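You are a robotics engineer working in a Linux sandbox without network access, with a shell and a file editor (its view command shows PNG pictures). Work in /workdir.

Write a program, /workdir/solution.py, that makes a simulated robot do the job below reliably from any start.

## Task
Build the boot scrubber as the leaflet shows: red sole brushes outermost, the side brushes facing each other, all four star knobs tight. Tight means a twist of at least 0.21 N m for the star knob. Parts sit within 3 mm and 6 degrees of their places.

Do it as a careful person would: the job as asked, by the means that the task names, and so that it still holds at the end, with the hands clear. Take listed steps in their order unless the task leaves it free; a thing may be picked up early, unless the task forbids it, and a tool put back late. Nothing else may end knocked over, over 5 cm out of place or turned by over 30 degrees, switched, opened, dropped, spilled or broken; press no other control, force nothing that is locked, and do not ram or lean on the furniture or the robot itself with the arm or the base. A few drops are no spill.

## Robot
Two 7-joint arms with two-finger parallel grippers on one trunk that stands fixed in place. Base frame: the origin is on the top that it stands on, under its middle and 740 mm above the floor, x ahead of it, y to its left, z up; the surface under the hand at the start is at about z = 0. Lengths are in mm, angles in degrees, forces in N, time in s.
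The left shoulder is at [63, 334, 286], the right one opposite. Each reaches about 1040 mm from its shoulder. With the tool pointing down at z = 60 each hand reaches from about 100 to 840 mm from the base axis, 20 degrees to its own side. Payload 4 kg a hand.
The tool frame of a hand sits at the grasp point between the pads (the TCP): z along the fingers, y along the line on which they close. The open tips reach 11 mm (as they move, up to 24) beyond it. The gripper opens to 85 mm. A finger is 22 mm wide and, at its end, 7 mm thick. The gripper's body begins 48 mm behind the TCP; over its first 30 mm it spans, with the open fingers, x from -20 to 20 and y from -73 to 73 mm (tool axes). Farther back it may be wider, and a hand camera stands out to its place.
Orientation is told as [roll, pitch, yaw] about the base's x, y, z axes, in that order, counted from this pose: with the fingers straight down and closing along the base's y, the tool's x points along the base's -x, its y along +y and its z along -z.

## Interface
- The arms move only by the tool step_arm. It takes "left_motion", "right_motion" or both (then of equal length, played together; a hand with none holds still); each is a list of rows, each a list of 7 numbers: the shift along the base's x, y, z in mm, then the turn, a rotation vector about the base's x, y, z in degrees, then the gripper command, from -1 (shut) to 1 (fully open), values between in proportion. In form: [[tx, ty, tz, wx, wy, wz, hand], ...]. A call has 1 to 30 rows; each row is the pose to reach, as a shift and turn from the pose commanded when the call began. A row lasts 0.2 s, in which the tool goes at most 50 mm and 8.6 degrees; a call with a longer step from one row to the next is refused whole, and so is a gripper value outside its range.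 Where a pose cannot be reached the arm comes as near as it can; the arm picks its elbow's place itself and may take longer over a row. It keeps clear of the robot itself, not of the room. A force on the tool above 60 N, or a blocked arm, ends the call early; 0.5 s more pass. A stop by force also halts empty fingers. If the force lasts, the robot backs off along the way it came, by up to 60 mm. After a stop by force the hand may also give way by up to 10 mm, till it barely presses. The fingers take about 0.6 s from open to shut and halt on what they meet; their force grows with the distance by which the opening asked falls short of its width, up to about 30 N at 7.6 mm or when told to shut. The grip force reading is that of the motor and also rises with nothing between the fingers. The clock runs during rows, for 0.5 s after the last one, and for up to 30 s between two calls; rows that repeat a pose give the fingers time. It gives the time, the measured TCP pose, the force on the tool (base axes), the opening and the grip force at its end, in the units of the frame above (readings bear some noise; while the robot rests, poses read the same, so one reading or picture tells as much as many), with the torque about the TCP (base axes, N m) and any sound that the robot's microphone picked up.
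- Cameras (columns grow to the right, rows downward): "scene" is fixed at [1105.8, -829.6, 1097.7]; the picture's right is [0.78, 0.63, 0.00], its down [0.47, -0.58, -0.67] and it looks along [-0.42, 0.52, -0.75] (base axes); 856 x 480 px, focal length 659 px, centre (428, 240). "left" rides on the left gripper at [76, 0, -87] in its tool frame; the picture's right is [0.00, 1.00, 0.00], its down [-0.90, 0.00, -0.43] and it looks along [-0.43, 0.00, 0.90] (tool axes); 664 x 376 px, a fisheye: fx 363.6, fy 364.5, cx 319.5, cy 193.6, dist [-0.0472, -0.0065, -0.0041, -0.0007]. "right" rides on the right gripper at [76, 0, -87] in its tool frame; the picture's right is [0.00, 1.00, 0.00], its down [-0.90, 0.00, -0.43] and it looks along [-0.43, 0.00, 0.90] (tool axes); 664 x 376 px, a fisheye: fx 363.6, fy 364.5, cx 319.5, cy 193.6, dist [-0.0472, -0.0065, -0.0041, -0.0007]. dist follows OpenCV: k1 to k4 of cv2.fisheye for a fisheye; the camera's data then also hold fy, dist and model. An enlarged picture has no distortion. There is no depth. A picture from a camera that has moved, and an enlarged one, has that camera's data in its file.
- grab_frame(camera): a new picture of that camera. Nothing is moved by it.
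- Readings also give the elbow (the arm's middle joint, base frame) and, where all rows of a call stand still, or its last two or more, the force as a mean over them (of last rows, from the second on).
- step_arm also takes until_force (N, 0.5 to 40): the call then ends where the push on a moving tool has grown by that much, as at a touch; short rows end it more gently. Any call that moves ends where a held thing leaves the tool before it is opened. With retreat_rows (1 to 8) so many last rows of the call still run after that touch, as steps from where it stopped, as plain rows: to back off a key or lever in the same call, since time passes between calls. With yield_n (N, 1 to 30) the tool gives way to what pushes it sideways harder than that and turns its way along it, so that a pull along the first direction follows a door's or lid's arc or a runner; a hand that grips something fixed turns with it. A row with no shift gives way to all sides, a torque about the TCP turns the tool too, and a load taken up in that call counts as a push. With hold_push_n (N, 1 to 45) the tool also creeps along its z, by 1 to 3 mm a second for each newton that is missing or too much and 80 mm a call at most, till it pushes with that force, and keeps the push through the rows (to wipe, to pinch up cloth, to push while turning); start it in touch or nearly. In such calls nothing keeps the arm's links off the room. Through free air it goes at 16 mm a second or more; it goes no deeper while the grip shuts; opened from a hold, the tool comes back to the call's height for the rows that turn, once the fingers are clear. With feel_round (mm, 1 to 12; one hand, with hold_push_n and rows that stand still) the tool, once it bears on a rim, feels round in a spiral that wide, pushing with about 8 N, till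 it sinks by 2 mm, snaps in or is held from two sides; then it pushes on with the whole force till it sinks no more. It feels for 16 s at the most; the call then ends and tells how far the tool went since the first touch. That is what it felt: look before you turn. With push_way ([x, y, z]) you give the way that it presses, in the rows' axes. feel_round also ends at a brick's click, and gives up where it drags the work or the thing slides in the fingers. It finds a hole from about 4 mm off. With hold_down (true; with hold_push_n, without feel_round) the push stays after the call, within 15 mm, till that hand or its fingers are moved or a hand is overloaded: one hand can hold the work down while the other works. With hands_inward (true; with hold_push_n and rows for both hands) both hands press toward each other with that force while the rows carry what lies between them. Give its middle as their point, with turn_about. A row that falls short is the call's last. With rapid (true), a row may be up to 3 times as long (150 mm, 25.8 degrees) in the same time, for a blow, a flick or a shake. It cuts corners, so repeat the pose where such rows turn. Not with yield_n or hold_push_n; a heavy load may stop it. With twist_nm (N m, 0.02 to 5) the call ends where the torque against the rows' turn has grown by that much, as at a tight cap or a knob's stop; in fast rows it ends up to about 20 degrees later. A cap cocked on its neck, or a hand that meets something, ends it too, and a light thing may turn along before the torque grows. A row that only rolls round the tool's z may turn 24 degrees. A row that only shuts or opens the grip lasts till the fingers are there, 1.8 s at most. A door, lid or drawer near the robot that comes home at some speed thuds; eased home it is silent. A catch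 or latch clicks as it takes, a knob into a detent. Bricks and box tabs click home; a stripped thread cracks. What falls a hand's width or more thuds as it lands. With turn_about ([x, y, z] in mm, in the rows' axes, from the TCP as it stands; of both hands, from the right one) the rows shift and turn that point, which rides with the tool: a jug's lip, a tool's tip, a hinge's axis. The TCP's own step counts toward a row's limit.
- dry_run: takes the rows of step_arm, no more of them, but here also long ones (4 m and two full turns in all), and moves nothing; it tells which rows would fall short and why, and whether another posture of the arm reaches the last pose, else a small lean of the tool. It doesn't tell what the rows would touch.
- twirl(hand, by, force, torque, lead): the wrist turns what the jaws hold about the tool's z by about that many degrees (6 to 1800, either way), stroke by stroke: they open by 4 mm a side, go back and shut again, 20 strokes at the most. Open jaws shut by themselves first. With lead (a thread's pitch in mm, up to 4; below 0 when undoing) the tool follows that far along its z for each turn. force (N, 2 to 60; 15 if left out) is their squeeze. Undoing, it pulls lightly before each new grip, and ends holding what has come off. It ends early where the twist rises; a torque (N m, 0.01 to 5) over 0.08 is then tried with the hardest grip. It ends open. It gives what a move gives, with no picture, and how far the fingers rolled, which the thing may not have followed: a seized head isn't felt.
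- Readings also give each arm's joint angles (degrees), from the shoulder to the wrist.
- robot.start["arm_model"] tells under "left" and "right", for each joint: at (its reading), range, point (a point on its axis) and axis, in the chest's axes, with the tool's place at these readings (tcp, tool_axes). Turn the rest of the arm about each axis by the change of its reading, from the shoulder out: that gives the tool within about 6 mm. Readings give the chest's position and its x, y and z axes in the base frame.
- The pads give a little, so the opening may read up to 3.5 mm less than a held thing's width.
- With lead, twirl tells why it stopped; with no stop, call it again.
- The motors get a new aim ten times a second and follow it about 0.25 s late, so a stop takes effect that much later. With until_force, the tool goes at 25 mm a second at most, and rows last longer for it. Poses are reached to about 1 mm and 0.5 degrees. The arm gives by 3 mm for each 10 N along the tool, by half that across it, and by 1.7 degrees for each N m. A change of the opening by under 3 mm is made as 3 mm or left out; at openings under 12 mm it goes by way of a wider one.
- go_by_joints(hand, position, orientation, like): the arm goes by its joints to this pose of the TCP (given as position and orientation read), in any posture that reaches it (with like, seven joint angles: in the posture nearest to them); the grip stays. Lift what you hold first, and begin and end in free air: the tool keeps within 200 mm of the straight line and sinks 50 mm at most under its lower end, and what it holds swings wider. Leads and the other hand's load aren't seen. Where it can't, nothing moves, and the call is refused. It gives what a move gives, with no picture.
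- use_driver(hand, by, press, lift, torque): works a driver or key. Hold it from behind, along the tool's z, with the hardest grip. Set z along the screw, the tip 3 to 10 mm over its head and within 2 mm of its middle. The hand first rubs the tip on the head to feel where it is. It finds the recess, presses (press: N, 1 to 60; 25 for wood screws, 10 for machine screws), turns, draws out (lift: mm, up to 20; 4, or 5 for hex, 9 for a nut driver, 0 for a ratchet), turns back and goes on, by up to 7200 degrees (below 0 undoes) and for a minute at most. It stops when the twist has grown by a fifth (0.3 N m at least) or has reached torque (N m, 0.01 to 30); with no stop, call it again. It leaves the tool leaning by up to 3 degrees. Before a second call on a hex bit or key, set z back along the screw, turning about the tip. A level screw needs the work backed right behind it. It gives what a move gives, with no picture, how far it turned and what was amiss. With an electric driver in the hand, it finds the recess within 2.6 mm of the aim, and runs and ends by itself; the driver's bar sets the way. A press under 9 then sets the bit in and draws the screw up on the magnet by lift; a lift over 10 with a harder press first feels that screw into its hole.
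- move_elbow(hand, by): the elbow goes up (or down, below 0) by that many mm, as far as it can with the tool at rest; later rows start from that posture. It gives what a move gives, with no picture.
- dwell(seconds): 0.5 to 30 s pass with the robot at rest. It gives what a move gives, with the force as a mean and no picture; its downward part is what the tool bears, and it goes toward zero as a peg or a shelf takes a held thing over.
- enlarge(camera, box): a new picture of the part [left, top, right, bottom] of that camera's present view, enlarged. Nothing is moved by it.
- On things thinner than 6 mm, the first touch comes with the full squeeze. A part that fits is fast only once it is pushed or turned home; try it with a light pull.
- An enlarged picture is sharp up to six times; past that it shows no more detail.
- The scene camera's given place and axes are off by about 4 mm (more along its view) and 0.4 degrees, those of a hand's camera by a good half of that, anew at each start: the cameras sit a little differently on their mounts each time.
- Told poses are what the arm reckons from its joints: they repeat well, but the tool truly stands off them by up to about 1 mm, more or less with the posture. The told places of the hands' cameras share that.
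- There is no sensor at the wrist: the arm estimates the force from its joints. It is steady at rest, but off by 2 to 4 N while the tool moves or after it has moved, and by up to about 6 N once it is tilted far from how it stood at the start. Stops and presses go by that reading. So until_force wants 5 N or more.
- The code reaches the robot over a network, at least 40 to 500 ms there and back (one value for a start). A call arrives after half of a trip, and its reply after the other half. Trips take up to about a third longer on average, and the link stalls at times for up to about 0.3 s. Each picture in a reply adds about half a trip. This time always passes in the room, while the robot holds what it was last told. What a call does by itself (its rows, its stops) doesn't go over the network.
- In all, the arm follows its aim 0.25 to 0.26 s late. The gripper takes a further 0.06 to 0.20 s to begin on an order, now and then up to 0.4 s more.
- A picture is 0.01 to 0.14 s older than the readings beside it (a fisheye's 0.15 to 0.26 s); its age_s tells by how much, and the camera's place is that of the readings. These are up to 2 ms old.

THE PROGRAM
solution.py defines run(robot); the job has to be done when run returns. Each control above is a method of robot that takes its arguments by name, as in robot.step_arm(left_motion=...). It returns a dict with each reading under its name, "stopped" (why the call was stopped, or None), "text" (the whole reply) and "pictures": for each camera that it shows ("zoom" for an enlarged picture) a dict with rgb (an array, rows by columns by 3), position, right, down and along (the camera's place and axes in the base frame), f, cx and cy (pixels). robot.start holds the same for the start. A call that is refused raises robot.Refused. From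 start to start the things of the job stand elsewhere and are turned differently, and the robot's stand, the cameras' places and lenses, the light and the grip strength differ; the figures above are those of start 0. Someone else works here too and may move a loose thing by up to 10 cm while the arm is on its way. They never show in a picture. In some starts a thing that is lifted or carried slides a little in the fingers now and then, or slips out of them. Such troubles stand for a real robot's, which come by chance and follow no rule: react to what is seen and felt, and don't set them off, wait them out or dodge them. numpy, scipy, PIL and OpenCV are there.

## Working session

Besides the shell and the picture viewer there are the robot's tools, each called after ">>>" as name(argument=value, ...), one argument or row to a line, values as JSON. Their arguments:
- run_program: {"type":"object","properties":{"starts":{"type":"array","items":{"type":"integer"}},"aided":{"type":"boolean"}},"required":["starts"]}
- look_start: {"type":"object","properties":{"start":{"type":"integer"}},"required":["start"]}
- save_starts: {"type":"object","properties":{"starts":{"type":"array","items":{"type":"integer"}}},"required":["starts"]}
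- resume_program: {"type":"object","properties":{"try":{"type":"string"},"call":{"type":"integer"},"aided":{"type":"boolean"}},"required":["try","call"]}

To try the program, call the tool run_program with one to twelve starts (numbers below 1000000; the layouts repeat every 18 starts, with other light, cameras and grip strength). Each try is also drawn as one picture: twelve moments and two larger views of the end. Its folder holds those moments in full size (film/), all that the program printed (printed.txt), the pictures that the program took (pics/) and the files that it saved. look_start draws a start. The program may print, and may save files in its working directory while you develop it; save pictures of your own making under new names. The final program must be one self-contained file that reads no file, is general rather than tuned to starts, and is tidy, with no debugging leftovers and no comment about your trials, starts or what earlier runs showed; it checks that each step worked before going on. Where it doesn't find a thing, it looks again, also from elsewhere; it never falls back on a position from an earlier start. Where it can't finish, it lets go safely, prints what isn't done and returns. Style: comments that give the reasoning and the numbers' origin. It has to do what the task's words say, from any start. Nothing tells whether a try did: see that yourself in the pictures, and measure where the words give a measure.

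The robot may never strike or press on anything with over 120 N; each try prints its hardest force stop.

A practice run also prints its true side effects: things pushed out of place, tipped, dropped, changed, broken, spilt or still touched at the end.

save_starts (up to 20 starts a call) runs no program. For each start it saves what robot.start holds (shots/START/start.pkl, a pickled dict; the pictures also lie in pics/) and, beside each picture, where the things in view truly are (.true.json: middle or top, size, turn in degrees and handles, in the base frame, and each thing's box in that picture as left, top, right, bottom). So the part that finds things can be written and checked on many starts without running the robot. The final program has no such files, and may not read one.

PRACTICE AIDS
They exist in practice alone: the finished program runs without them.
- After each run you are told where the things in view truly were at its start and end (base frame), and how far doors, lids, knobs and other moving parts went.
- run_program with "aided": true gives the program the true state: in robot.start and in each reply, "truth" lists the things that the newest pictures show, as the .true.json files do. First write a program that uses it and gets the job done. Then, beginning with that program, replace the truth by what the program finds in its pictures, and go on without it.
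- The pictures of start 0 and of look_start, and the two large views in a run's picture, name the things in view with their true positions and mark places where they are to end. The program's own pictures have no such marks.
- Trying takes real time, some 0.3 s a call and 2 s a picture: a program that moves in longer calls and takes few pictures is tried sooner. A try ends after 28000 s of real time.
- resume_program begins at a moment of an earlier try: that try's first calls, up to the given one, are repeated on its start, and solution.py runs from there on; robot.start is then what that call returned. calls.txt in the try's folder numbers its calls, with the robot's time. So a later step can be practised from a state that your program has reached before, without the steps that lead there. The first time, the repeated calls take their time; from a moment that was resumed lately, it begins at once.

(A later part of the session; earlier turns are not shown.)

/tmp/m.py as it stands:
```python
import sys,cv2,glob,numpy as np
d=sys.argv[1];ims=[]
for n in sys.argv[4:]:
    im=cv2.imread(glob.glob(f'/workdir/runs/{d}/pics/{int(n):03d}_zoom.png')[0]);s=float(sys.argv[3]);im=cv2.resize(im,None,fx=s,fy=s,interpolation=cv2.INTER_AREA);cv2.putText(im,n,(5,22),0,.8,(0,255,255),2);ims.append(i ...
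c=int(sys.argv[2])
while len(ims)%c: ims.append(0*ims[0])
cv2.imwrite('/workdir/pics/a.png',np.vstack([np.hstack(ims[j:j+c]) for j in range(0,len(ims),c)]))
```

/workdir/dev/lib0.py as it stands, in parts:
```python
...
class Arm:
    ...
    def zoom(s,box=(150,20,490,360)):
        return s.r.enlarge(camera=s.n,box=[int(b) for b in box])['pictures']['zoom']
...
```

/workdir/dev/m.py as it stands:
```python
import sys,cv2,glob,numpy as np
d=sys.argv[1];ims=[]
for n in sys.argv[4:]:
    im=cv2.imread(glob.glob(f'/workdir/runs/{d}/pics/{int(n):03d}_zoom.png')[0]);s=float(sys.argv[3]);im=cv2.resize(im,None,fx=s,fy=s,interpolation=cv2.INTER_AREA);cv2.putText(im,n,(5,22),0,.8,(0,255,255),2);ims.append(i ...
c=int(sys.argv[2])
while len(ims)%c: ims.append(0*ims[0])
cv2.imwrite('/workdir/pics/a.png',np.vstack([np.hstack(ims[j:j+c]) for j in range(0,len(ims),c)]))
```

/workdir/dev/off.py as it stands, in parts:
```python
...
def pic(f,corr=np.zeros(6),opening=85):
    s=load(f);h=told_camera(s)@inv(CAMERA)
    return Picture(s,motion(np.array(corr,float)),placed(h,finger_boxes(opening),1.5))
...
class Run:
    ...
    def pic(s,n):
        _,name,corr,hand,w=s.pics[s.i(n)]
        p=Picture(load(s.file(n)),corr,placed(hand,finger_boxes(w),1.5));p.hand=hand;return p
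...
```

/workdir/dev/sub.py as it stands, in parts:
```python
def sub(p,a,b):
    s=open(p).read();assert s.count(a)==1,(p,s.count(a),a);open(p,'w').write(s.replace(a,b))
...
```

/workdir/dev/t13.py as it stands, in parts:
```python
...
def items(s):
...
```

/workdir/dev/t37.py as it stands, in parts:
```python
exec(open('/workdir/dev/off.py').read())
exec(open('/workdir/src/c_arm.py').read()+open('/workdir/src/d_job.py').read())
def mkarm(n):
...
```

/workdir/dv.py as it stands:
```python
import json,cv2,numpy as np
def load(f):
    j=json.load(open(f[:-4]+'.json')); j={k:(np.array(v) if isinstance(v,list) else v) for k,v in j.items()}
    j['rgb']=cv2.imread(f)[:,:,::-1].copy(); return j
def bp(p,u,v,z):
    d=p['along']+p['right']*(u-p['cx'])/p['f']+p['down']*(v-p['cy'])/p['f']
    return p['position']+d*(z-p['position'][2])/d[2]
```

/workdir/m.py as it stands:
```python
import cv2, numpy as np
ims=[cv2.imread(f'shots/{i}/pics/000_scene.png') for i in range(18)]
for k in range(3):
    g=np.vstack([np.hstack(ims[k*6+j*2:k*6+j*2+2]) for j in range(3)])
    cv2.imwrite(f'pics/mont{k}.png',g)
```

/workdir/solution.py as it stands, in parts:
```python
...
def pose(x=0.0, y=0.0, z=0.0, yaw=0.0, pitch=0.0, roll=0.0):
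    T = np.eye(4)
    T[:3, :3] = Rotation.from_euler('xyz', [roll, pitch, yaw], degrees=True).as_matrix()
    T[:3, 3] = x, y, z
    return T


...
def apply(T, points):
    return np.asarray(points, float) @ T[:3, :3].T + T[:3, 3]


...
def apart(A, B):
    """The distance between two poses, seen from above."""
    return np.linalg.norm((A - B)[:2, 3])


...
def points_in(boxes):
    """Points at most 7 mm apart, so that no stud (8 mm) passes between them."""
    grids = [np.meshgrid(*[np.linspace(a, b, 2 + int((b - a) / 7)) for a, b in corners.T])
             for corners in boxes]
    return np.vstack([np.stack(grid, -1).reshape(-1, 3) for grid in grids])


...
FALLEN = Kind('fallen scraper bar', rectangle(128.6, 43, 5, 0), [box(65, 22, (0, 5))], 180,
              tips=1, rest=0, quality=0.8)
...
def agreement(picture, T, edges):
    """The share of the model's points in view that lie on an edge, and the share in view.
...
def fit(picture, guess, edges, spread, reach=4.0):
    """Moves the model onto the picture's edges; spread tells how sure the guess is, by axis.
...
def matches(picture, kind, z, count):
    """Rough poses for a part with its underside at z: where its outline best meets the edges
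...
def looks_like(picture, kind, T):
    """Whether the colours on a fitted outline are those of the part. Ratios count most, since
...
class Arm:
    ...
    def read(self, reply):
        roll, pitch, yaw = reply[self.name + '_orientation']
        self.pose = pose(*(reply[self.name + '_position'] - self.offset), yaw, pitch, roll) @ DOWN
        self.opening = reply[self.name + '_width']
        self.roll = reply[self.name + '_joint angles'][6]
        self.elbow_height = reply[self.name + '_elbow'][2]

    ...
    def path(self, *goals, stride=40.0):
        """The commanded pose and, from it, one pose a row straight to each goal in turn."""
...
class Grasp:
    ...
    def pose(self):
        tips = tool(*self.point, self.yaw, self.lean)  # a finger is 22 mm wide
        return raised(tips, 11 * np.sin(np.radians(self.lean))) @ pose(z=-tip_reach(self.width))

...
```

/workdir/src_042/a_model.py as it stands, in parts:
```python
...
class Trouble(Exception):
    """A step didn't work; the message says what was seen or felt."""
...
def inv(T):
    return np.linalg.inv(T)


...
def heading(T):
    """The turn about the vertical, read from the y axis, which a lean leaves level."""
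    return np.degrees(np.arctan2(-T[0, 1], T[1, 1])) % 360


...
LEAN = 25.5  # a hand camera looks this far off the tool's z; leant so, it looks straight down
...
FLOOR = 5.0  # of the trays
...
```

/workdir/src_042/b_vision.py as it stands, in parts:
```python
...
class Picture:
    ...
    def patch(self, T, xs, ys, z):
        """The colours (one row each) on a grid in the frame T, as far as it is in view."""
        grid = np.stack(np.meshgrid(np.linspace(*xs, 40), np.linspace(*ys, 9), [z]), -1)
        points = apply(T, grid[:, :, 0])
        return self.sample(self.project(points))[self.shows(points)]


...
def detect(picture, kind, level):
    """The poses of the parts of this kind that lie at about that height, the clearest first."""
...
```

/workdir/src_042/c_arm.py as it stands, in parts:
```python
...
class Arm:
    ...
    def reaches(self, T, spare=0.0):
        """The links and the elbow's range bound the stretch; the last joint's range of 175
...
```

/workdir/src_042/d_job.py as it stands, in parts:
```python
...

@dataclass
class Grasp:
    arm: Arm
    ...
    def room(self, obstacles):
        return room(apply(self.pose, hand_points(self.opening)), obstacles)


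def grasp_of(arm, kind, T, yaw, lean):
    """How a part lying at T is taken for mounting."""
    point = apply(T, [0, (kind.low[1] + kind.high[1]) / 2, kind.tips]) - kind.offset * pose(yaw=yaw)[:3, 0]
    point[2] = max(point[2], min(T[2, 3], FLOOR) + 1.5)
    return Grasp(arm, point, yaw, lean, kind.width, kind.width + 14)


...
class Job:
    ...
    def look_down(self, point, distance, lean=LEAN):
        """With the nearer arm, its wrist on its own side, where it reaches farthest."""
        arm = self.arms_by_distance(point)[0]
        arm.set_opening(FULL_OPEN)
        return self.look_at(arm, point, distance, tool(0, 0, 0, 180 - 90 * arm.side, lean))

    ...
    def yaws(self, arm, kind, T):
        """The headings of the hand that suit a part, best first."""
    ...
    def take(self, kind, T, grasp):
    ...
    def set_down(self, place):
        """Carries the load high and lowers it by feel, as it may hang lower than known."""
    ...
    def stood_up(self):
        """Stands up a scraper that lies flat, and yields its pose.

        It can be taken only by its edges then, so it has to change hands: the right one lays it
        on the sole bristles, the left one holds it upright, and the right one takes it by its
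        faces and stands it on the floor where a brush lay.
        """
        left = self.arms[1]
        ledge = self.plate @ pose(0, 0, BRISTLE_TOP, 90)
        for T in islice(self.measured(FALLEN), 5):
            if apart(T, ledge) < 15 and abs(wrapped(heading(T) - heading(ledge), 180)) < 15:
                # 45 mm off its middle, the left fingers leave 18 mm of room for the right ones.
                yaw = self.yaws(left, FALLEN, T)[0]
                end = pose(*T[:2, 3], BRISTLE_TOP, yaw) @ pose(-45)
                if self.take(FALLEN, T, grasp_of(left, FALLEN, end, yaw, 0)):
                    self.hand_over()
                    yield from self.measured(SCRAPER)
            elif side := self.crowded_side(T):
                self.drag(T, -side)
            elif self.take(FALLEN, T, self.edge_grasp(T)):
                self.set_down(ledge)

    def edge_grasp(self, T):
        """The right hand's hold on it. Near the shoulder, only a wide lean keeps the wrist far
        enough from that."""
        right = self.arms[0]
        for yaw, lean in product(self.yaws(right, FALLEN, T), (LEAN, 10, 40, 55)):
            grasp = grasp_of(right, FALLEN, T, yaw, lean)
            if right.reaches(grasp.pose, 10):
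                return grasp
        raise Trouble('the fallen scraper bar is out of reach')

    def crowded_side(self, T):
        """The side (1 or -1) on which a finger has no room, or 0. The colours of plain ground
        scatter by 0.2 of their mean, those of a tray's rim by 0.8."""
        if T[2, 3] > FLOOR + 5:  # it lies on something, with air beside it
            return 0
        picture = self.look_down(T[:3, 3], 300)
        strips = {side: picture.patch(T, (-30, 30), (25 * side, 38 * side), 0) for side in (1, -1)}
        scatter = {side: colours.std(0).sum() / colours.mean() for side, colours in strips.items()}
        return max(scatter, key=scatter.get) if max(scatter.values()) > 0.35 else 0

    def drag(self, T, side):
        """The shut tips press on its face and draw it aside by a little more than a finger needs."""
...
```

```bash
cd /workdir && cat src/b_vision.py
```

```text
# ---------------------------------------------------------------------------------- seeing

def told_camera(shot):
    T = np.eye(4)
    T[:3] = np.c_[shot['right'], shot['down'], shot['along'], shot['position']]
    return motion(steps_of(T))  # squares the rounded axes


class Picture:
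    """An undistorted picture with its camera's pose and the boxes that block its view."""

    def __init__(self, shot, correction=np.eye(4), blocks=()):
        self.told = told_camera(shot)
        self.camera = self.told @ correction
        self.f, self.centre = shot['f'], np.array([shot['cx'], shot['cy']]) - 0.5
        self.image = cv2.GaussianBlur(shot['rgb'].astype(np.float32), (0, 0), 0.7)
        self.blocks = list(blocks)

    def behind(self, blocks):
        """The same picture with more that blocks the view."""
        other = copy(self)
        other.blocks = self.blocks + blocks
        return other

    def project(self, points, camera=None):
        q = apply(inv(self.camera if camera is None else camera), points)
        return q[..., :2] / np.maximum(q[..., 2:], 1.0) * self.f + self.centre

    def on_level(self, pixels, z):
        """Where the rays through these pixels meet the height z."""
        flat = (np.asarray(pixels, float) - self.centre) / self.f
        rays = np.c_[flat, np.ones(len(flat))] @ self.camera[:3, :3].T
        return self.camera[:3, 3] + rays * (z - self.camera[2, 3]) / np.minimum(rays[:, 2:], -0.2)

    def sample(self, pixels):
        pixels = pixels.astype(np.float32)
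        return cv2.remap(self.image, pixels[..., 0], pixels[..., 1], cv2.INTER_LINEAR,
                         borderMode=cv2.BORDER_REPLICATE)

    def shows(self, points):
        pixels = self.project(points)
        seen = np.all((pixels > 4) & (pixels < np.array(self.image.shape[1::-1]) - 5), axis=-1)
        for T, low, high in self.blocks:
            eye = apply(inv(T), self.camera[:3, 3])
            way = apply(inv(T), points) - eye + 1e-9
            a, b = (low - eye) / way, (high - eye) / way
            enter, leave = np.minimum(a, b).max(-1), np.maximum(a, b).min(-1)
            seen &= ~((enter < leave) & (enter < 1) & (leave > 0))
        return seen

    def patch(self, T, xs, ys, z):
        """The colours (one row each) on a grid in the frame T, as far as it is in view."""
        grid = np.stack(np.meshgrid(np.linspace(*xs, 40), np.linspace(*ys, 9), [z]), -1)
        points = apply(T, grid[:, :, 0])
        return self.sample(self.project(points))[self.shows(points)]


def edge_hits(picture, T, edges, reach):
    """For each model point in view, the best edge within reach (mm) across the outline.

    Returns the model's rows, the pixels found, the normals in the picture and the weights.
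    """
    points = apply(T, edges[:, :3])
    seen = picture.shows(points)
    edges, points = edges[seen], points[seen]
    if not len(edges):
        return edges, np.zeros((0, 2)), np.zeros((0, 2)), np.zeros(0)
    at = picture.project(points)
    along = picture.project(points + np.cross([0, 0, 1], edges[:, 3:6]) @ T[:3, :3].T) - at
    out = picture.project(points + edges[:, 3:6] @ T[:3, :3].T) - at
    normal = along[:, ::-1] * [1, -1] / np.linalg.norm(along, axis=1)[:, None]
    normal *= np.sign(np.sum(normal * out, 1))[:, None]
    span = max(2.5, reach * np.median(np.linalg.norm(along, axis=1)))
    offsets = np.arange(-np.ceil(span) - 1, np.ceil(span) + 1.1, 0.5)
    profile = picture.sample(at[:, None] + offsets[:, None] * normal[:, None])
    change = profile[:, :-4] - profile[:, 4:]  # inside less outside, 2 pixels apart
    offsets = offsets[2:-2]
    strength = np.linalg.norm(change, axis=2)
    strength[edges[:, 6:7] * change[..., 0] < 0] = 0  # red tells wood and steel from tray and plate
    peak = np.zeros_like(strength, bool)
    peak[:, 1:-1] = (strength[:, 1:-1] >= strength[:, :-2]) & (strength[:, 1:-1] > strength[:, 2:])
    # The root and the window keep a strong edge nearby from outbidding a fair one at the place.
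    k = np.argmax(peak * np.sqrt(strength) * np.exp(-(offsets / span) ** 2), 1)
    k, rows = k.clip(1, len(offsets) - 2), np.arange(len(edges))
    before, best, after = (strength[rows, k + d] for d in (-1, 0, 1))
    shift = offsets[k] + (0.25 * (after - before) / (2 * best - before - after + 1e-6)).clip(-1, 1)
    contrast = best / (profile[rows, k + 2].max(1) + 30)
    weight = edges[:, 7] * peak[rows, k] * np.clip((contrast - 0.04) / 0.08, 0, 1)
    return edges, at + shift[:, None] * normal, normal, weight


def misses(picture, T, hits, camera=None):
    edges, found, normal, _ = hits
    return np.sum((picture.project(apply(T, edges[:, :3]), camera) - found) * normal, 1)


def solve(residuals, x, spread, weight, scale):
    """Gauss-Newton on pixel residuals; those beyond scale fade, and x is held to 0 by spread."""
    for _ in range(4):
        r = residuals(x)
        J = np.array([(residuals(x + 0.01 * unit) - r) / 0.01 for unit in np.eye(len(x))]).T
        w = weight / (1 + (r / scale) ** 2) ** 2
        prior = 1 / np.square(spread)
        x = x - np.linalg.solve(J.T @ (J * w[:, None]) + np.diag(prior), J.T @ (w * r) + prior * x)
    return x


def agreement(picture, T, edges):
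    """The share of the model's points in view that lie on an edge, and the share in view.

    A bar's long sides still match when it is shifted along them, so its ends and holes are
    counted apart, and the lower share holds.
    """
    hits = rows, _, _, weight = edge_hits(picture, T, edges, 0.6)
    ends = np.abs(rows[:, 4]) < 1
    if ends.sum() < 5:
        return 0.0, 0.0
    size = picture.f / np.linalg.norm(T[:3, 3] - picture.camera[:3, 3])  # pixels for each mm
    miss, sign = misses(picture, T, hits), rows[:, 6]
    glare = np.clip(weight @ (miss * sign) / (weight @ sign ** 2 + 1), -1, 1)
    good = weight * (np.abs(miss - glare * sign) < max(0.9, 0.35 * size))
    return min(good.sum() / rows[:, 7].sum(), good[ends].sum() / rows[ends, 7].sum()), \
        len(rows) / len(edges)


def fit(picture, guess, edges, spread, reach=4.0):
    """Moves the model onto the picture's edges; spread tells how sure the guess is, by axis.
    The seventh unknown is the glare, by which all that is bright grows, up to about a pixel."""
    x = np.zeros(7)
    size = picture.f / np.linalg.norm(guess[:3, 3] - picture.camera[:3, 3])
    for span in (reach, 0.6 * reach, 0.3 * reach, 0.8, 0.6):
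        hits = edge_hits(picture, guess @ motion(x), edges, span)
        x = solve(lambda x: misses(picture, guess @ motion(x), hits) + x[6] * hits[0][:, 6], x,
                  (*spread, 0.3), hits[3], max(0.8, 0.7 * span * size))
    return guess @ motion(x)


def best_fit(picture, guesses, edges, spread):
    """The best of the fits from several guesses, with its agreement; the first wins near ties.
    The first guess itself takes part, since a fit may stray to other edges."""
    fits = [fit(picture, guess, edges, spread, 3.0) for guess in guesses] + guesses[:1]
    quality = np.array([agreement(picture, T, edges)[0] for T in fits])
    best = np.argmax(quality + 0.05 * (np.arange(len(fits)) == 0))
    return fits[best], quality[best]


def matches(picture, kind, z, count):
    """Rough poses for a part with its underside at z: where its outline best meets the edges
    of the picture, redrawn as a plan of that height."""
    cell = 1.0 if kind.round else 2.0 if kind is PLATE else 1.5
    h, w = picture.image.shape[:2]
    corners = picture.on_level([(0, 0), (w, 0), (0, h), (w, h)], z + kind.top)[:, :2]
    low = np.maximum(corners.min(0), [100, -800])  # the top within the arms' reach
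    high = np.minimum(corners.max(0), [950, 800])
    xs, ys = (np.arange(a, b, cell) for a, b in zip(low, high))
    plan = np.stack(np.meshgrid(xs, ys, [z + kind.top], indexing='ij'), -1)[:, :, 0]
    image = cv2.GaussianBlur(picture.sample(picture.project(plan)), (0, 0), 0.7)
    slope = (np.gradient(image, axis=0) + 1j * np.gradient(image, axis=1)) \
        / (image.max(2, keepdims=True) + 30) * picture.shows(plan)[..., None]
    signed = slope[..., 0] / np.hypot(np.abs(slope[..., 0]), 0.04)
    unsigned = np.sum(slope ** 2, 2) / (np.sum(np.abs(slope) ** 2, 2) + 0.04 ** 2)
    shape = [cv2.getOptimalDFTSize(n + int(kind.high[0] / cell)) for n in signed.shape]
    spectra = [np.fft.fft2(a.astype(np.complex64), shape) for a in (signed, unsigned)]
    # In a bar's plan its long sides count least: any two parallel lines would match them.
    weight = np.where((np.abs(kind.edges[:, 4]) == 1) & (kind is not PLATE), 0.5, 1.0)
    turn = np.degrees(2.5 * cell / kind.high[0])  # the step that moves its ends by 2.5 cells
    best, best_yaw = np.full(signed.shape, -np.inf), np.zeros(signed.shape)
    for yaw in np.arange(0, min(kind.period, 180) or 1, min(turn, 10)):
        R = pose(yaw=yaw)[:2, :2]
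        i, j = np.round(kind.edges[:, :2] @ R.T / cell).astype(int).T
        normal = (kind.edges[:, 3:5] @ R.T) @ [1, 1j]
        sign, total = kind.edges[:, 6], 0
        for spectrum, values in zip(spectra, (-sign * normal, (sign == 0) * normal ** 2)):
            if np.any(values):
                template = np.zeros(shape, np.complex64)
                np.add.at(template, (i, j), values * weight)
                total = total + spectrum * np.conj(np.fft.fft2(template))
        score = np.fft.ifft2(total).real[:len(xs), :len(ys)]
        best_yaw[score > best] = yaw
        best = np.maximum(best, score)
    found = []
    for _ in range(count):
        i, j = np.unravel_index(np.argmax(best), best.shape)
        found.append(pose(xs[i], ys[j], z, best_yaw[i, j]))
        offset = (plan[..., :2] - [xs[i], ys[j]]) @ found[-1][:2, :2]
        best[(np.abs(offset[..., 0]) < max(15, 0.5 * kind.high[0])) & (np.abs(offset[..., 1]) < 15)] = -np.inf
    return found


def looks_like(picture, kind, T):
    """Whether the colours on a fitted outline are those of the part. Ratios count most, since
    exposure varies. Lamp and camera tint what is grey to 0.8 to 1.45 times as much red as blue,
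    and a knob that mirrors the lamp reaches a brightness of 170."""
    def colour(xs, ys, z=kind.top, statistic=np.median):
        colours = picture.patch(T, xs, ys, z)
        return statistic(colours, 0) + 1 if len(colours) > 20 else np.full(3, np.nan)

    half_x, half_y = (0.5 if kind is KNOB else 0.6) * kind.boxes[0][1, :2]
    r, g, b = colour((-half_x, half_x), (-half_y, half_y))
    if kind is PLATE:
        return g > 0.98 * r and g > 1.08 * b
    if kind in (RED, BLACK):
        r, g, b = colour((-60, 60), (-7, 7), 28, np.mean)
        wood = np.nanmax([colour((80, 87), (-10, 10)), colour((-87, -80), (-10, 10)), [1] * 3], 0)
        is_red = r / g > 1.3 * wood[0] / wood[1]
        return wood[0] > wood[2] and g < 0.6 * wood[1] and is_red == (kind is RED)
    if kind is SIDE:
        return r > 1.15 * b
    if kind is SCRAPER:  # a bright strip on its own, unlike the leaflet's margin
        beside = max(colour((-50, 50), ys)[2] for ys in ((5, 9), (-9, -5)))
        return r < 1.5 * b and not beside > 0.8 * b
    is_steel = 0.75 * b < r < 1.4 * b and g > 100
    if kind is CLAMP:
        return is_steel
    if kind is FALLEN:  # its face is even, unlike a row of brush ends
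        return is_steel and colour((-58, 58), (-17, 17), statistic=np.min)[1] > 0.55 * g
    grain = colour((-half_x, half_x), (-half_y, half_y), statistic=np.std)[0]  # bristles have much
    return max(r, g, b) < 195 and 0.6 * b < r < 1.8 * b and (kind is SLEEVE or grain < 9 + 0.04 * r)


def bristles_to_plus_y(picture, T):
    """Turns a side brush's frame so that its bristles, the streaky side, point to +y."""
    def streaks(side):
        points = apply(T, [[[x, side * y, 30] for x in np.arange(-60, 60, 0.5)] for y in (24, 32, 40)])
        change = np.abs(np.diff(picture.sample(picture.project(points))[..., 0]))
        seen = picture.shows(points)[:, 1:]
        return np.median(change[seen]) if seen.sum() > 50 else 0.0
    return T if streaks(1) > streaks(-1) else T @ pose(yaw=180)


def detect(picture, kind, level):
    """The poses of the parts of this kind that lie at about that height, the clearest first."""
    # A long part tells its height by its size, and one with holes or a wide face also its tilt.
    tilt = {SCRAPER: (0.1, 0.1), FALLEN: (10, 5)}.get(kind, (0.1, 3))
    spread = (10, 10, 2, 0.1, 0.1, 10) if kind.round else (10, 10, 8, *tilt, 5)
    found = []
    for guess in matches(picture, kind, level, 10):
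        T = fit(picture, guess, kind.edges, spread, 2.0 if kind.round else 4.0)
        quality, share = agreement(picture, T, kind.edges)
        if share > 0.5 and quality > kind.quality and looks_like(picture, kind, T):
            if kind.round:  # its chamfer makes it look larger in some lights, so the level holds
                top = picture.project(apply(T, [[0, 0, kind.top]]))
                T = pose(*picture.on_level(top, level + kind.top)[0, :2], level, heading(T))
            found.append((quality, bristles_to_plus_y(picture, T) if kind is SIDE else T))
    return distinct([T for _, T in sorted(found, key=lambda pair: -pair[0])])


def distinct(poses):
    """Of poses that must mean the same part, the first."""
    return [T for k, T in enumerate(poses) if all(apart(T, other) > 18 for other in poses[:k])]


def calibrated(views, plate):
    """The error of a camera's mount, and the plate's pose, that explain all these views."""
    def residuals(x):
        return np.concatenate([misses(picture, plate @ pose(*x[6:8], 0, x[8]), hits,
                                      picture.told @ motion(x[:6])) for picture, hits in views])
    weight = np.concatenate([hits[3] for _, hits in views])
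    x = np.zeros(9)
    for scale in (30.0, 5.0, 1.0):
        x = solve(residuals, x, (3, 3, 5, 0.4, 0.4, 0.4, 30, 30, 5), weight, scale)
    return motion(x[:6]), plate @ pose(*x[6:8], 0, x[8]), np.median(np.abs(residuals(x)))
```

```bash
cd /workdir && python3 dev/m.py 043_start136 3 0.8 245 272 361 357 583 586 && python3 -c "
import cv2;print(cv2.imread('/workdir/pics/a.png').shape)"
```

```text
(1062, 1593, 3)
```

View /workdir/pics/a.png

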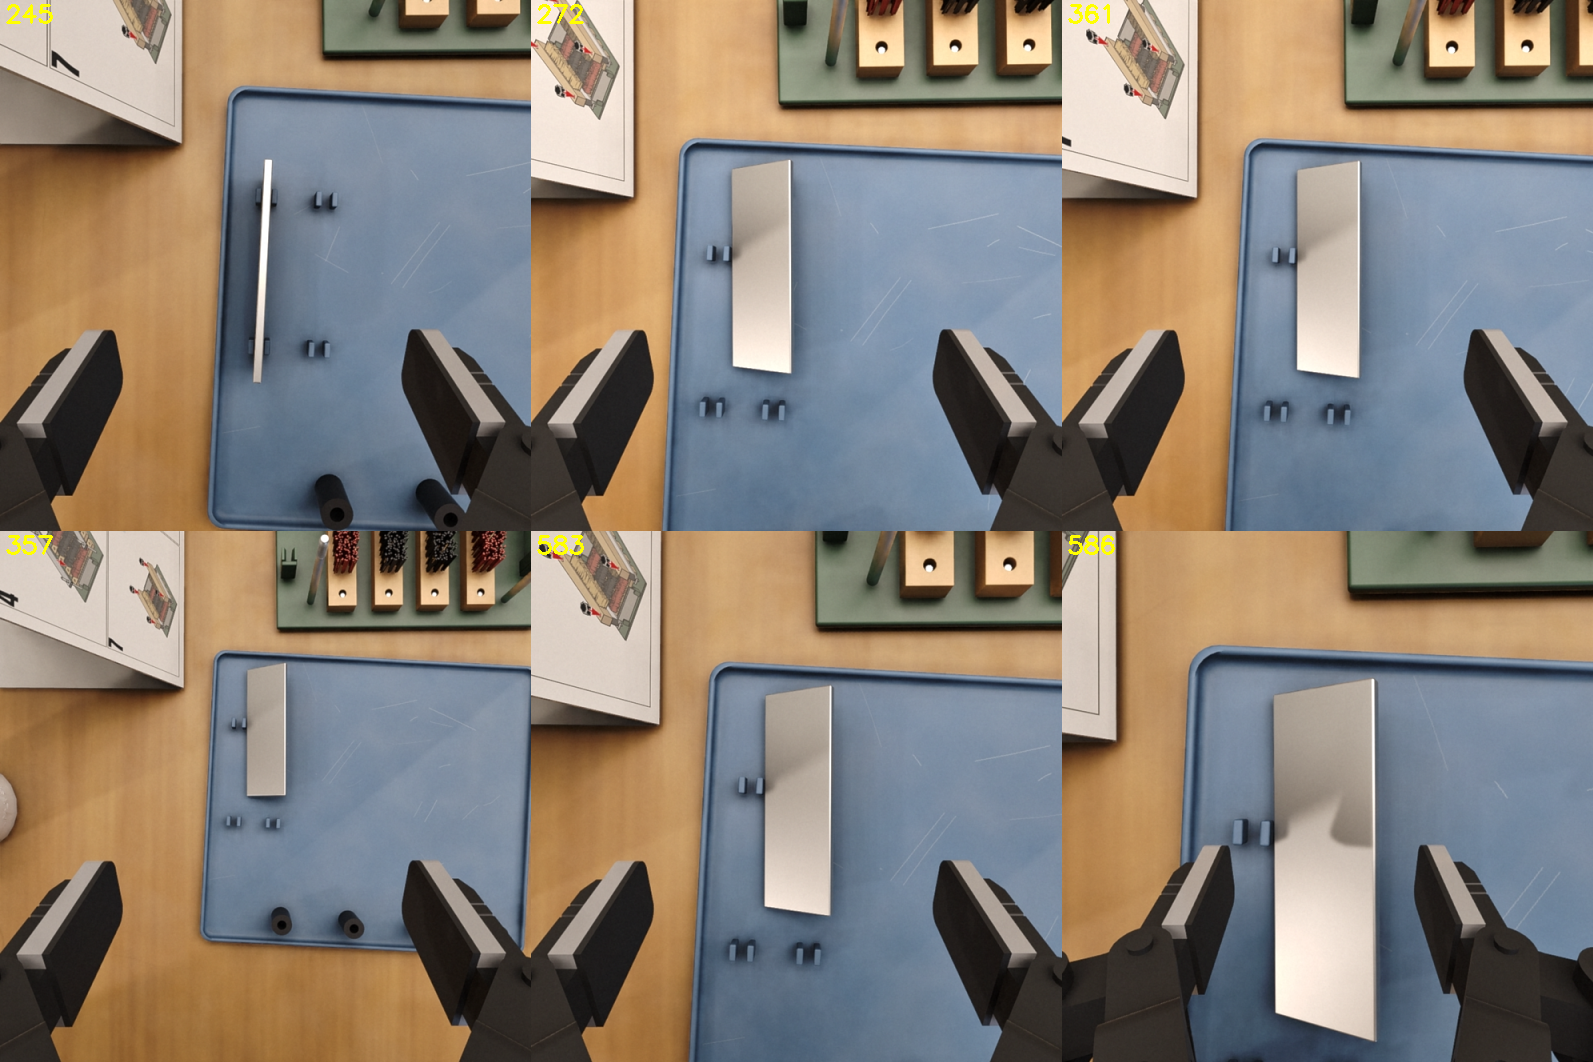

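```bash
cd /workdir && cat dev/mkresume.py; echo ----; cat mkdrop.sh; echo ----; cat dev/x_drop.py; echo ----; cat dev/x_fall4.py | head -40; echo ---; cut -c1-260 dev/_resume.py | head -30; ls runs | tail -32 | tr '\n' ' '; sed -n 250,260p runs/043_start136/calls.txt; tail -22 dev/debug.py | cut -c1-220
```

```text
# mkresume.py run index_of_seat -> dev/_resume.py ; prints the call to resume from
import sys,pickle,base64
S=pickle.load(open(f'/workdir/runs/{sys.argv[1]}/dbg.pkl','rb'))[2]
n=[k for k,v in S.items() if v['done']==int(sys.argv[2])][0]
open('/workdir/dev/_resume.py','w').write(f'''
import base64 as _b
_ST=_pk.loads(_b.b64decode({base64.b64encode(pickle.dumps(S[n]))!r}))
_N[0]={n}
def _build(self):
    self.plate=_ST['plate']; self.done=list(SEATS[:_ST['done']]); self.vacated=_ST.get('vacated',[])
    for a,c,m in zip(self.arms,_ST['corr'],_ST['command']): a.correction,a.command=c,m
    for a,o in zip(self.arms,_ST['offset']): a.offset=o
    self.arms[0].call('dwell',seconds=1); self.arms[1].call('dwell',seconds=0.5)
    self.seen.update({{s.kind:_ST['seen'].get(s.kind.name,[]) for s in SEATS}})
    self.finish() if hasattr(self,'finish') else [(self.install(s),self.done.append(s)) for s in SEATS[len(self.done):]]
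Job.build=_build
_ainit=Arm.__init__
def _ai(self,robot,name):
    robot.start.setdefault('pictures',{{}})
    if name not in robot.start['pictures']: robot.start['pictures'][name]=robot.grab_frame(camera=name)['pictures'][name]
    _ainit(self,robot,name)
Arm.__init__=_ai
''')
print('resume from',n)
----
#!/bin/sh
sed "s/^DROPS = .*/DROPS = $1/" dev/x_fall3.py > dev/_drop.py
./build.sh dev/debug.py dev/_resume.py dev/_drop.py
----

def _build(self):
    import random
    rnd = random.Random(int(abs(self.robot.start['left_position'][0]) * 10) + int(self.robot.start['pictures']['scene']['rgb'].sum()))
    for arm in self.arms: arm.unfold()
    self.find_plate()
    for arm in self.arms: self.calibrate(arm)
    for i in (8, 4, 1, 14, 6, 12, 9, 15):
        seat = SEATS[i]
        try:
            kind = seat.kind
            self.seen[kind] = [T for T in self.seen[kind] if T[2, 3] < 20]
            for rough in self.search(kind):
                arm, grasp = self.plan(kind, rough, rough)
                if arm is not None and self.take(arm, kind, rough, grasp): break
            else: continue
            h = rnd.choice([0, 20, 50, 90])
            if h: arm.go(raised(arm.aim, h), rest=0)
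            origin = self.load.origin
            arm.grip(kind.width + 5); self.load = None
            arm.rise()
            p = self.look_down(origin[:3, 3], 250)
            _log('DROP', kind.name, 30 + h, _s(p))
        except Trouble as e:
            _log('DROPFAIL', e); self.load = None; self.recover()
    r, l = self.arms
    try:
        l.park(); r.set_opening(45); r.travel(tool(520, -20, 300, 270))
        l.go(tool(520, 300, 380, 270))
        l.go(pose(520, 130, 300) @ pose(roll=-62) @ tool(0, 0, 0, 270))
        for w, yw in ((45, 270), (22, 270), (0, 270), (85, 270), (45, 180)):
            r.set_opening(w); r.go(tool(520, -20, 300, yw), rest=5); _log('FINGER', w, _s(l.look()), _s(r.pose), r.opening)
    except Trouble as e: _log('FAIL', e)
Job.build = _build
----

def _finish(self):
    self.seen.clear()
    for s in SEATS[5:7]:
        self.install(s); self.done.append(s)
Job.finish = _finish
---

import base64 as _b
_ST=_pk.loads(_b.b64decode(b'gASVmwUAAAAAAAB9lCiMBXBsYXRllIwWbnVtcHkuX2NvcmUubXVsdGlhcnJheZSMDF9yZWNvbnN0cnVjdJSTlIwFbnVtcHmUjAduZGFycmF5lJOUSwCFlEMBYpSHlFKUKEsBSwRLBIaUaAWMBWR0eXBllJOUjAJmOJSJiIeUUpQoSwOMATyUTk5OSv////9K/////0sAdJRiiUOAaMDbHxbY7z+afOyodT25PwA
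_N[0]=63
def _build(self):
    self.plate=_ST['plate']; self.done=list(SEATS[:_ST['done']]); self.vacated=_ST.get('vacated',[])
    for a,c,m in zip(self.arms,_ST['corr'],_ST['command']): a.correction,a.command=c,m
    for a,o in zip(self.arms,_ST['offset']): a.offset=o
    self.arms[0].call('dwell',seconds=1); self.arms[1].call('dwell',seconds=0.5)
    self.seen.update({s.kind:_ST['seen'].get(s.kind.name,[]) for s in SEATS})
    self.finish() if hasattr(self,'finish') else [(self.install(s),self.done.append(s)) for s in SEATS[len(self.done):]]
Job.build=_build
_ainit=Arm.__init__
def _ai(self,robot,name):
    robot.start.setdefault('pictures',{})
    if name not in robot.start['pictures']: robot.start['pictures'][name]=robot.grab_frame(camera=name)['pictures'][name]
    _ainit(self,robot,name)
Arm.__init__=_ai
035_start102 036_start102 037_start102 038_start102 039_start102 040_start115 041_start124 041_start125 041_start126 041_start127 041_start128 041_start129 041_start130 041_start131 041_start132 041_start133 041_start134 041_start135 042_start128 042_start146 043_start136 043_start137 043_start138 043_start139 043_start140 043_start141 043_start142 043_start143 043_start144 043_start145 043_start147 043_start148 250 356.7 s step_arm
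251 356.7 s enlarge
252 365.0 s step_arm
253 366.1 s step_arm
254 368.0 s step_arm
255 368.0 s enlarge
256 375.2 s step_arm
257 376.5 s step_arm
258 377.3 s step_arm
259 380.1 s step_arm
260 381.4 s step_arm
            if not hasattr(e, 'told'): e.told = 1; _log('  !!', name, e)
            raise
        if name == 'fit_plate': a = a[:1]
        if name == 'sinks': a = (a[1], steps_of(a[2])[[0, 1, 5]])
        if name not in ('fetch', 'mount', 'install', 'free_hands', 'set_down', 'pull_clear') and not (name == 'loose' and not r):
            _log('  ', name, _s(a), '->', _s(r), 'pic%s' % _LAST[0].n if _LAST else '', 'plate ' + _s(self.plate) if 'plate' in name and self.plate is not None and name != 'fit_plate' else '', 'corr %s' % steps_of(a[0].c
        return r
    setattr(Job, name, w)
for _n, _f in list(vars(Job).items()):
    if _in_.isfunction(_f) and not _in_.isgeneratorfunction(_f) and _n not in ('__init__', 'watch', 'arms_by_distance', 'look_at', 'look_down', 'marks', 'tool_at', 'look_at_plate', 'let_go', 'plan', 'built', 'obstacles',
_init = Job.__init__
def _in(self, robot): _init(self, robot); _J.append(self)
Job.__init__ = _in
_run = run
def run(robot):
    t = _time.time()
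    try: _run(_Robot(robot))
    except SystemExit: pass
    except Exception: _log(_tb.format_exc()); print(_tb.format_exc()[-600:])
    finally:
        _pk.dump((_PICS, _HELD, _STATES), open('dbg.pkl', 'wb'))
        print('done', len(_J[0].done), 'calls', _N[0], 'clock', _CLOCK[0], 'real %.0f' % (_time.time() - t), 'cpu %.0f' % _time.process_time())
```

```bash
cd /workdir && cat dev/x_fall3.py; echo ---; tail -25 runs/040_start115/solution.py | cut -c1-200; python3 - <<'E'
exec(open('/workdir/dev/off.py').read())
files={int(os.path.basename(f).split('_')[0]):f for f in glob.glob('/workdir/runs/043_start136/pics/*zoom.png')}
def desc(T):
    e=Rotation.from_matrix(T[:3,:3]).as_euler('xyz',degrees=True)
    return '(%.1f %.1f %.1f r%.1f p%.1f y%.1f low %.1f)'%(*T[:3,3],*e,apply(T,points_in(FALLEN.boxes))[:,2].min())
for n in (268,307,322,357,361,464,471,580,583):
    p=pic(files[n])
    for level in (0,20):
        g=matches(p,FALLEN,level,3)
        g=[x for x in g if apart(x,pose(360,-252))<30]
        out=[]
        for x in g[:1]:
            for r in (0,25,-25):
                T=fit(p,x@pose(roll=r),FALLEN.edges,(10,10,8,10,5,5),4.0)
                out.append(desc(T)+' q%.2f %s'%(agreement(p,T,FALLEN.edges)[0],looks_like(p,FALLEN,T)))
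        print(n,level,' | '.join(out))
E
```

```text
DROPS = 0
def _finish(self):
    seat = SEATS[5]
    for k, d in enumerate(DROPS + [None]):
        for again in range(3):
            try:
                if again or k:
                    self.free_hands(); self.seen.clear()
                    picture = self.look_at_plate(self.plate[:3, 3])
                    if not self.measure_plate(picture): self.find_plate()
                    self.seen[seat.kind] = self.strays(picture, seat.kind)
                self.fetch(seat); break
            except Trouble as e:
                print('drop', k, 'try', again, e); _log('TRY', k, again, e)
                if 'to be had' in str(e): return
        else:
            print('FAILED after drop', k); return
        print('fetched after drop', k, 'call', _N[0])
        if d is None: return
        arm = self.load.arm
        x, y, z, yaw, roll = d
        goal = self.tool_at(arm, self.plate @ pose(x, y, z, 90 + yaw), SCRAPER, self.load.held)
        arm.travel(raised(goal, 30))
        P = goal @ self.load.held
        arm.go(P @ pose(roll=roll) @ inv(P) @ goal, rest=2)
        _log('DROP', k + 1, _s(self.load.pose), 'call', _N[0])
        arm.grip(30); self.load = None; arm.rise()
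        arm.travel(raised(goal, 80))
Job.finish = _finish
---
        print('done', len(_J[0].done), 'calls', _N[0], 'clock', _CLOCK[0], 'real %.0f' % (_time.time() - t), 'cpu %.0f' % _time.process_time())

import base64 as _b
_ST=_pk.loads(_b.b64decode(b'gASVmwUAAAAAAAB9lCiMBXBsYXRllIwWbnVtcHkuX2NvcmUubXVsdGlhcnJheZSMDF9yZWNvbnN0cnVjdJSTlIwFbnVtcHmUjAduZGFycmF5lJOUSwCFlEMBYpSHlFKUKEsBSwRLBIaUaAWMBWR0eXBllJOUjAJmOJSJiIeUUpQ
_N[0]=63
def _build(self):
    self.plate=_ST['plate']; self.done=list(SEATS[:_ST['done']]); self.vacated=_ST.get('vacated',[])
    for a,c,m in zip(self.arms,_ST['corr'],_ST['command']): a.correction,a.command=c,m
    for a,o in zip(self.arms,_ST['offset']): a.offset=o
    self.arms[0].call('dwell',seconds=1); self.arms[1].call('dwell',seconds=0.5)
    self.seen.update({s.kind:_ST['seen'].get(s.kind.name,[]) for s in SEATS})
    self.finish() if hasattr(self,'finish') else [(self.install(s),self.done.append(s)) for s in SEATS[len(self.done):]]
Job.build=_build
_ainit=Arm.__init__
def _ai(self,robot,name):
    robot.start.setdefault('pictures',{})
    if name not in robot.start['pictures']: robot.start['pictures'][name]=robot.grab_frame(camera=name)['pictures'][name]
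    _ainit(self,robot,name)
Arm.__init__=_ai

def _finish(self):
    self.seen.clear()
    for s in SEATS[5:7]:
        self.install(s); self.done.append(s)
Job.finish = _finish
268 0 
268 20 (375.2 -252.9 30.3 r-6.7 p-0.1 y90.2 low 27.6) q0.55 False | (368.9 -251.4 22.6 r42.7 p-3.0 y89.2 low 4.3) q0.35 False | (369.9 -252.4 24.1 r-23.0 p0.6 y90.4 low 14.8) q0.80 True
307 0 (363.2 -249.8 0.6 r20.3 p-2.5 y90.0 low -9.8) q0.56 True | (363.1 -249.9 2.7 r21.2 p-2.3 y90.0 low -7.9) q0.55 True | (366.3 -250.6 20.4 r-27.2 p0.5 y90.0 low 9.7) q1.00 True
307 20 (366.3 -250.7 21.3 r-27.3 p1.1 y90.0 low 10.0) q1.00 True | (362.8 -250.2 15.7 r25.3 p-2.2 y90.0 low 3.8) q0.56 True | (365.0 -250.3 17.1 r-24.8 p-0.8 y91.6 low 6.9) q0.80 True
322 0 
322 20 (374.2 -251.3 26.9 r2.2 p-5.0 y88.1 low 20.4) q0.60 False | (377.3 -252.9 33.8 r9.0 p-0.5 y90.1 low 29.9) q0.60 False | (369.9 -252.5 25.1 r-23.2 p1.1 y90.5 low 15.1) q0.85 True
357 0 (363.5 -249.9 0.8 r19.5 p-2.0 y90.0 low -8.8) q0.55 True | (363.4 -250.0 5.6 r21.8 p-2.3 y90.0 low -5.3) q0.55 True | (366.2 -250.3 1.5 r-20.7 p1.5 y90.0 low -8.0) q0.51 True
357 20 (366.6 -250.8 21.4 r-27.0 p1.2 y90.0 low 10.0) q1.00 True | (363.2 -250.3 13.9 r24.2 p-1.6 y90.0 low 3.1) q0.58 True | (365.1 -250.5 17.3 r-23.8 p-0.6 y91.7 low 7.8) q0.81 True
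361 0 (365.3 -235.6 -6.5 r10.2 p-0.3 y90.0 low -10.7) q0.50 True | (365.1 -236.3 -4.9 r12.1 p-1.1 y90.0 low -10.8) q0.50 True | (366.8 -236.8 0.4 r-16.8 p-0.6 y90.0 low -6.6) q0.15 True
361 20 (366.5 -251.3 17.5 r-23.0 p-5.2 y90.5 low 3.1) q0.68 True | (364.4 -250.8 14.2 r24.7 p-0.8 y90.0 low 4.0) q0.18 True | (367.2 -250.0 17.5 r-26.7 p0.3 y89.9 low 7.4) q1.00 True
464 0 
464 20 
471 0 (363.5 -249.7 0.8 r20.0 p-2.5 y90.1 low -9.6) q0.55 True | (363.4 -249.8 6.2 r22.0 p-2.8 y90.1 low -5.3) q0.55 True | (366.6 -250.5 20.1 r-27.2 p0.2 y90.0 low 9.8) q1.00 True
471 20 (366.6 -250.7 20.9 r-27.2 p0.7 y90.0 low 10.0) q1.00 True | (363.1 -250.2 15.8 r25.1 p-2.3 y90.1 low 3.9) q0.56 True | (366.6 -250.7 21.2 r-27.3 p0.9 y90.0 low 10.1) q1.00 True
580 0 (363.7 -249.9 0.9 r20.1 p-1.1 y90.1 low -8.0) q0.55 True | (363.6 -250.0 5.7 r22.0 p-1.3 y90.1 low -4.0) q0.55 True | (366.8 -250.5 19.6 r-26.7 p0.2 y90.1 low 9.6) q1.00 True
580 20 (367.9 -251.4 28.6 r-3.4 p4.3 y90.2 low 22.5) q0.55 True | (369.3 -250.3 20.7 r16.7 p-2.3 y90.1 low 11.7) q0.35 True | (366.8 -250.7 20.9 r-27.0 p0.8 y90.1 low 9.9) q1.00 True
583 0 (365.6 -235.5 -5.9 r10.3 p-0.2 y90.0 low -10.0) q0.45 True | (365.6 -235.9 -4.8 r11.6 p-0.5 y90.0 low -9.7) q0.42 True | (366.7 -234.5 -7.7 r-8.1 p-0.3 y90.0 low -11.2) q0.25 True
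583 20 (364.1 -247.2 25.3 r26.9 p-9.8 y90.8 low 4.5) q0.53 True | (364.5 -246.1 23.8 r29.3 p-0.2 y90.0 low 12.8) q0.23 True | (367.8 -247.5 26.5 r-30.9 p0.8 y90.0 low 14.4) q0.60 True
```

```bash
cd /workdir && python3 - <<'E'
exec(open('/workdir/dev/sub.py').read())
sub(B,'''    found = []
    for guess in matches(picture, kind, level, 10):
        T = fit(picture, guess, kind.edges, spread, 2.0 if kind.round else 4.0)
''','''    rolls = (0, -25, 25) if kind is FALLEN else (0,)  # it may lean on a rim or on the tray's clips
    found = []
    for guess, roll in product(matches(picture, kind, level, 10), rolls):
        T = fit(picture, guess @ pose(roll=roll), kind.edges, spread, 2.0 if kind.round else 4.0)
''')
sub(D,'''@dataclass
class Load:''','''def levelled(T):
    """A fallen scraper as if it lay level. One that leans is put 2 mm under its lower edge (half
    its width is 22 mm), since that edge is only 5 mm high and the tips must not pass over it."""
    return pose(*T[:2, 3], T[2, 3] - 26 * abs(T[2, 1]), heading(T))


def crowded_side(picture, spot):
    """The side (1 or -1) of a fallen scraper on which a finger has no room at this spot, or 0.
    The colours of plain ground scatter by 0.2 of their mean, those of a rim or a clip by 0.6."""
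    if spot[2, 3] > FLOOR + 5:  # it lies on something, with air beside it
        return 0
    strips = {side: picture.patch(spot, (-20, 20), (25 * side, 38 * side), 0) for side in (1, -1)}
    scatter = {side: colours.std(0).sum() / colours.mean() for side, colours in strips.items()}
    return max(scatter, key=scatter.get) if max(scatter.values()) > 0.35 else 0


@dataclass
class Load:''')
sub(D,'''        """Stands up a scraper that lies flat, and yields its pose.
''','''        """Stands up a scraper that has fallen over, and yields its pose.
''')
sub(D,'''            elif side := self.crowded_side(T):
                self.drag(T, -side)
            elif self.take(FALLEN, T, self.edge_grasp(T)):
                self.set_down(ledge)

    def edge_grasp(self, T):
        """The right hand's hold on it. Near the shoulder, only a wide lean keeps the wrist far
        enough from that."""
        right = self.arms[0]
        for yaw, lean in product(self.yaws(right, FALLEN, T), (LEAN, 10, 40, 55)):
            grasp = grasp_of(right, FALLEN, T, yaw, lean)
            if right.reaches(grasp.pose, 10):
                return grasp
        raise Trouble('the fallen scraper bar is out of reach')

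    def crowded_side(self, T):
        """The side (1 or -1) on which a finger has no room, or 0. The colours of plain ground
        scatter by 0.2 of their mean, those of a tray's rim by 0.8."""
        if T[2, 3] > FLOOR + 5:  # it lies on something, with air beside it
            return 0
        picture = self.look_down(T[:3, 3], 300)
        strips = {side: picture.patch(T, (-30, 30), (25 * side, 38 * side), 0) for side in (1, -1)}
        scatter = {side: colours.std(0).sum() / colours.mean() for side, colours in strips.items()}
        return max(scatter, key=scatter.get) if max(scatter.values()) > 0.35 else 0
''','''            else:
                self.lay_on(ledge, T)

    def lay_on(self, ledge, T):
        """Takes it as near its middle as both fingers have room, or else makes that room."""
        picture = self.look_down(T[:3, 3], 300)
        spots = [levelled(T @ pose(x)) for x in (0, -30, 30, -50, 50)]
        sides = [crowded_side(picture, spot) for spot in spots]
        if all(sides):
            return self.drag(T, -sides[0])
        width = FALLEN.width * abs(T[2, 2]) + FALLEN.top * abs(T[2, 1])  # as seen from above
        if self.take(FALLEN, T, replace(self.edge_grasp(spots[sides.index(0)]), width=width)):
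            self.load.held = self.load.held @ inv(T) @ levelled(T)  # let go, it tips flat by itself
            self.set_down(ledge)

    def edge_grasp(self, T):
        """The right hand's hold on it. Near the shoulder, only a wide lean keeps the wrist far
        enough from that."""
        right = self.arms[0]
        for yaw, lean in product(self.yaws(right, FALLEN, T), (LEAN, 10, 40, 55)):
            grasp = grasp_of(right, FALLEN, T, yaw, lean)
            if right.reaches(grasp.pose, 10):
                return grasp
        raise Trouble('the fallen scraper bar is out of reach')
''')
E
python3 - <<'E'
exec(open('/workdir/dev/off.py').read())
exec(open('/workdir/src/c_arm.py').read()+open('/workdir/src/d_job.py').read())
files={int(os.path.basename(f).split('_')[0]):f for f in glob.glob('/workdir/runs/043_start136/pics/*zoom.png')}
def desc(T):
    e=Rotation.from_matrix(T[:3,:3]).as_euler('xyz',degrees=True)
    return '(%.1f %.1f %.1f r%.1f p%.1f y%.1f lev %.1f)'%(*T[:3,3],*e,levelled(T)[2,3])
for n in (268,307,357,361,583):
    p=pic(files[n])
    for level in (0,14,20,26):
        for T in detect(p,FALLEN,level):
            sc=[]
            for x in (0,-30,30,-50,50):
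                s=levelled(T@pose(x));s[2,3]=min(s[2,3],8)
                sc.append('/'.join('%.2f'%(c.std(0).sum()/c.mean()) for c in [p.patch(s,(-20,20),(25*d,38*d),0) for d in (1,-1)]))
            print(n,level,desc(T),*sc)
E
grep -n "crowded_side\|  look_down\|drag" runs/040_start115/log.txt | head -5
```

```text
268 26 (370.2 -252.6 24.9 r-23.1 p0.8 y90.4 lev 14.7) 0.89/0.10 0.24/0.09 0.68/0.09 0.23/0.12 0.19/0.09
307 0 (366.3 -250.6 20.4 r-27.2 p0.5 y90.0 lev 8.5) 0.68/0.16 0.19/0.15 0.33/0.15 0.17/0.18 0.16/0.14
307 14 (366.3 -250.7 21.0 r-27.2 p0.9 y90.0 lev 9.1) 0.68/0.16 0.19/0.16 0.33/0.15 0.16/0.18 0.16/0.14
307 20 (366.3 -250.7 21.3 r-27.3 p1.1 y90.0 lev 9.4) 0.68/0.16 0.19/0.16 0.33/0.15 0.16/0.18 0.16/0.14
307 26 (361.6 -250.6 33.5 r21.2 p-4.6 y90.3 lev 24.1) 0.58/0.27 0.07/0.28 0.33/0.26 0.04/0.30 0.05/0.25
357 14 (366.6 -250.7 20.9 r-26.9 p1.0 y90.0 lev 9.1) 0.68/0.16 0.19/0.15 0.33/0.16 0.17/0.17 0.17/0.14
357 20 (366.6 -250.8 21.4 r-27.0 p1.2 y90.0 lev 9.6) 0.68/0.16 0.19/0.15 0.33/0.16 0.16/0.17 0.17/0.14
357 26 (361.8 -250.7 33.3 r20.2 p-4.9 y90.3 lev 24.4) 0.58/0.25 0.06/0.24 0.33/0.26 0.03/0.27 0.06/0.25
361 14 (367.3 -250.1 17.5 r-26.7 p0.0 y90.0 lev 5.8) 0.65/0.17 0.21/0.16 0.36/0.15 0.17/0.16 0.17/0.16
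361 20 (367.2 -250.0 17.5 r-26.7 p0.3 y89.9 lev 5.9) 0.64/0.17 0.21/0.16 0.36/0.15 0.17/0.16 0.18/0.15
361 26 (367.3 -250.0 17.5 r-26.7 p0.1 y90.0 lev 5.8) 0.64/0.17 0.21/0.16 0.36/0.15 0.17/0.16 0.17/0.16
583 14 (367.6 -250.0 17.7 r-26.9 p0.1 y90.0 lev 5.9) 0.65/0.19 0.23/0.19 0.35/0.16 0.19/0.19 0.18/0.17
76:   crowded_side [<293.9 -300.1 -0.0 r-0.0 p0.0 y88.8>] -> -1 pic123    
83:   drag [<293.9 -300.1 -0.0 r-0.0 p0.0 y88.8> 1] -> None pic123    
90:   crowded_side [<276.9 -300.4 -0.0 r-0.0 p0.0 y91.5>] -> 0 pic134    
```

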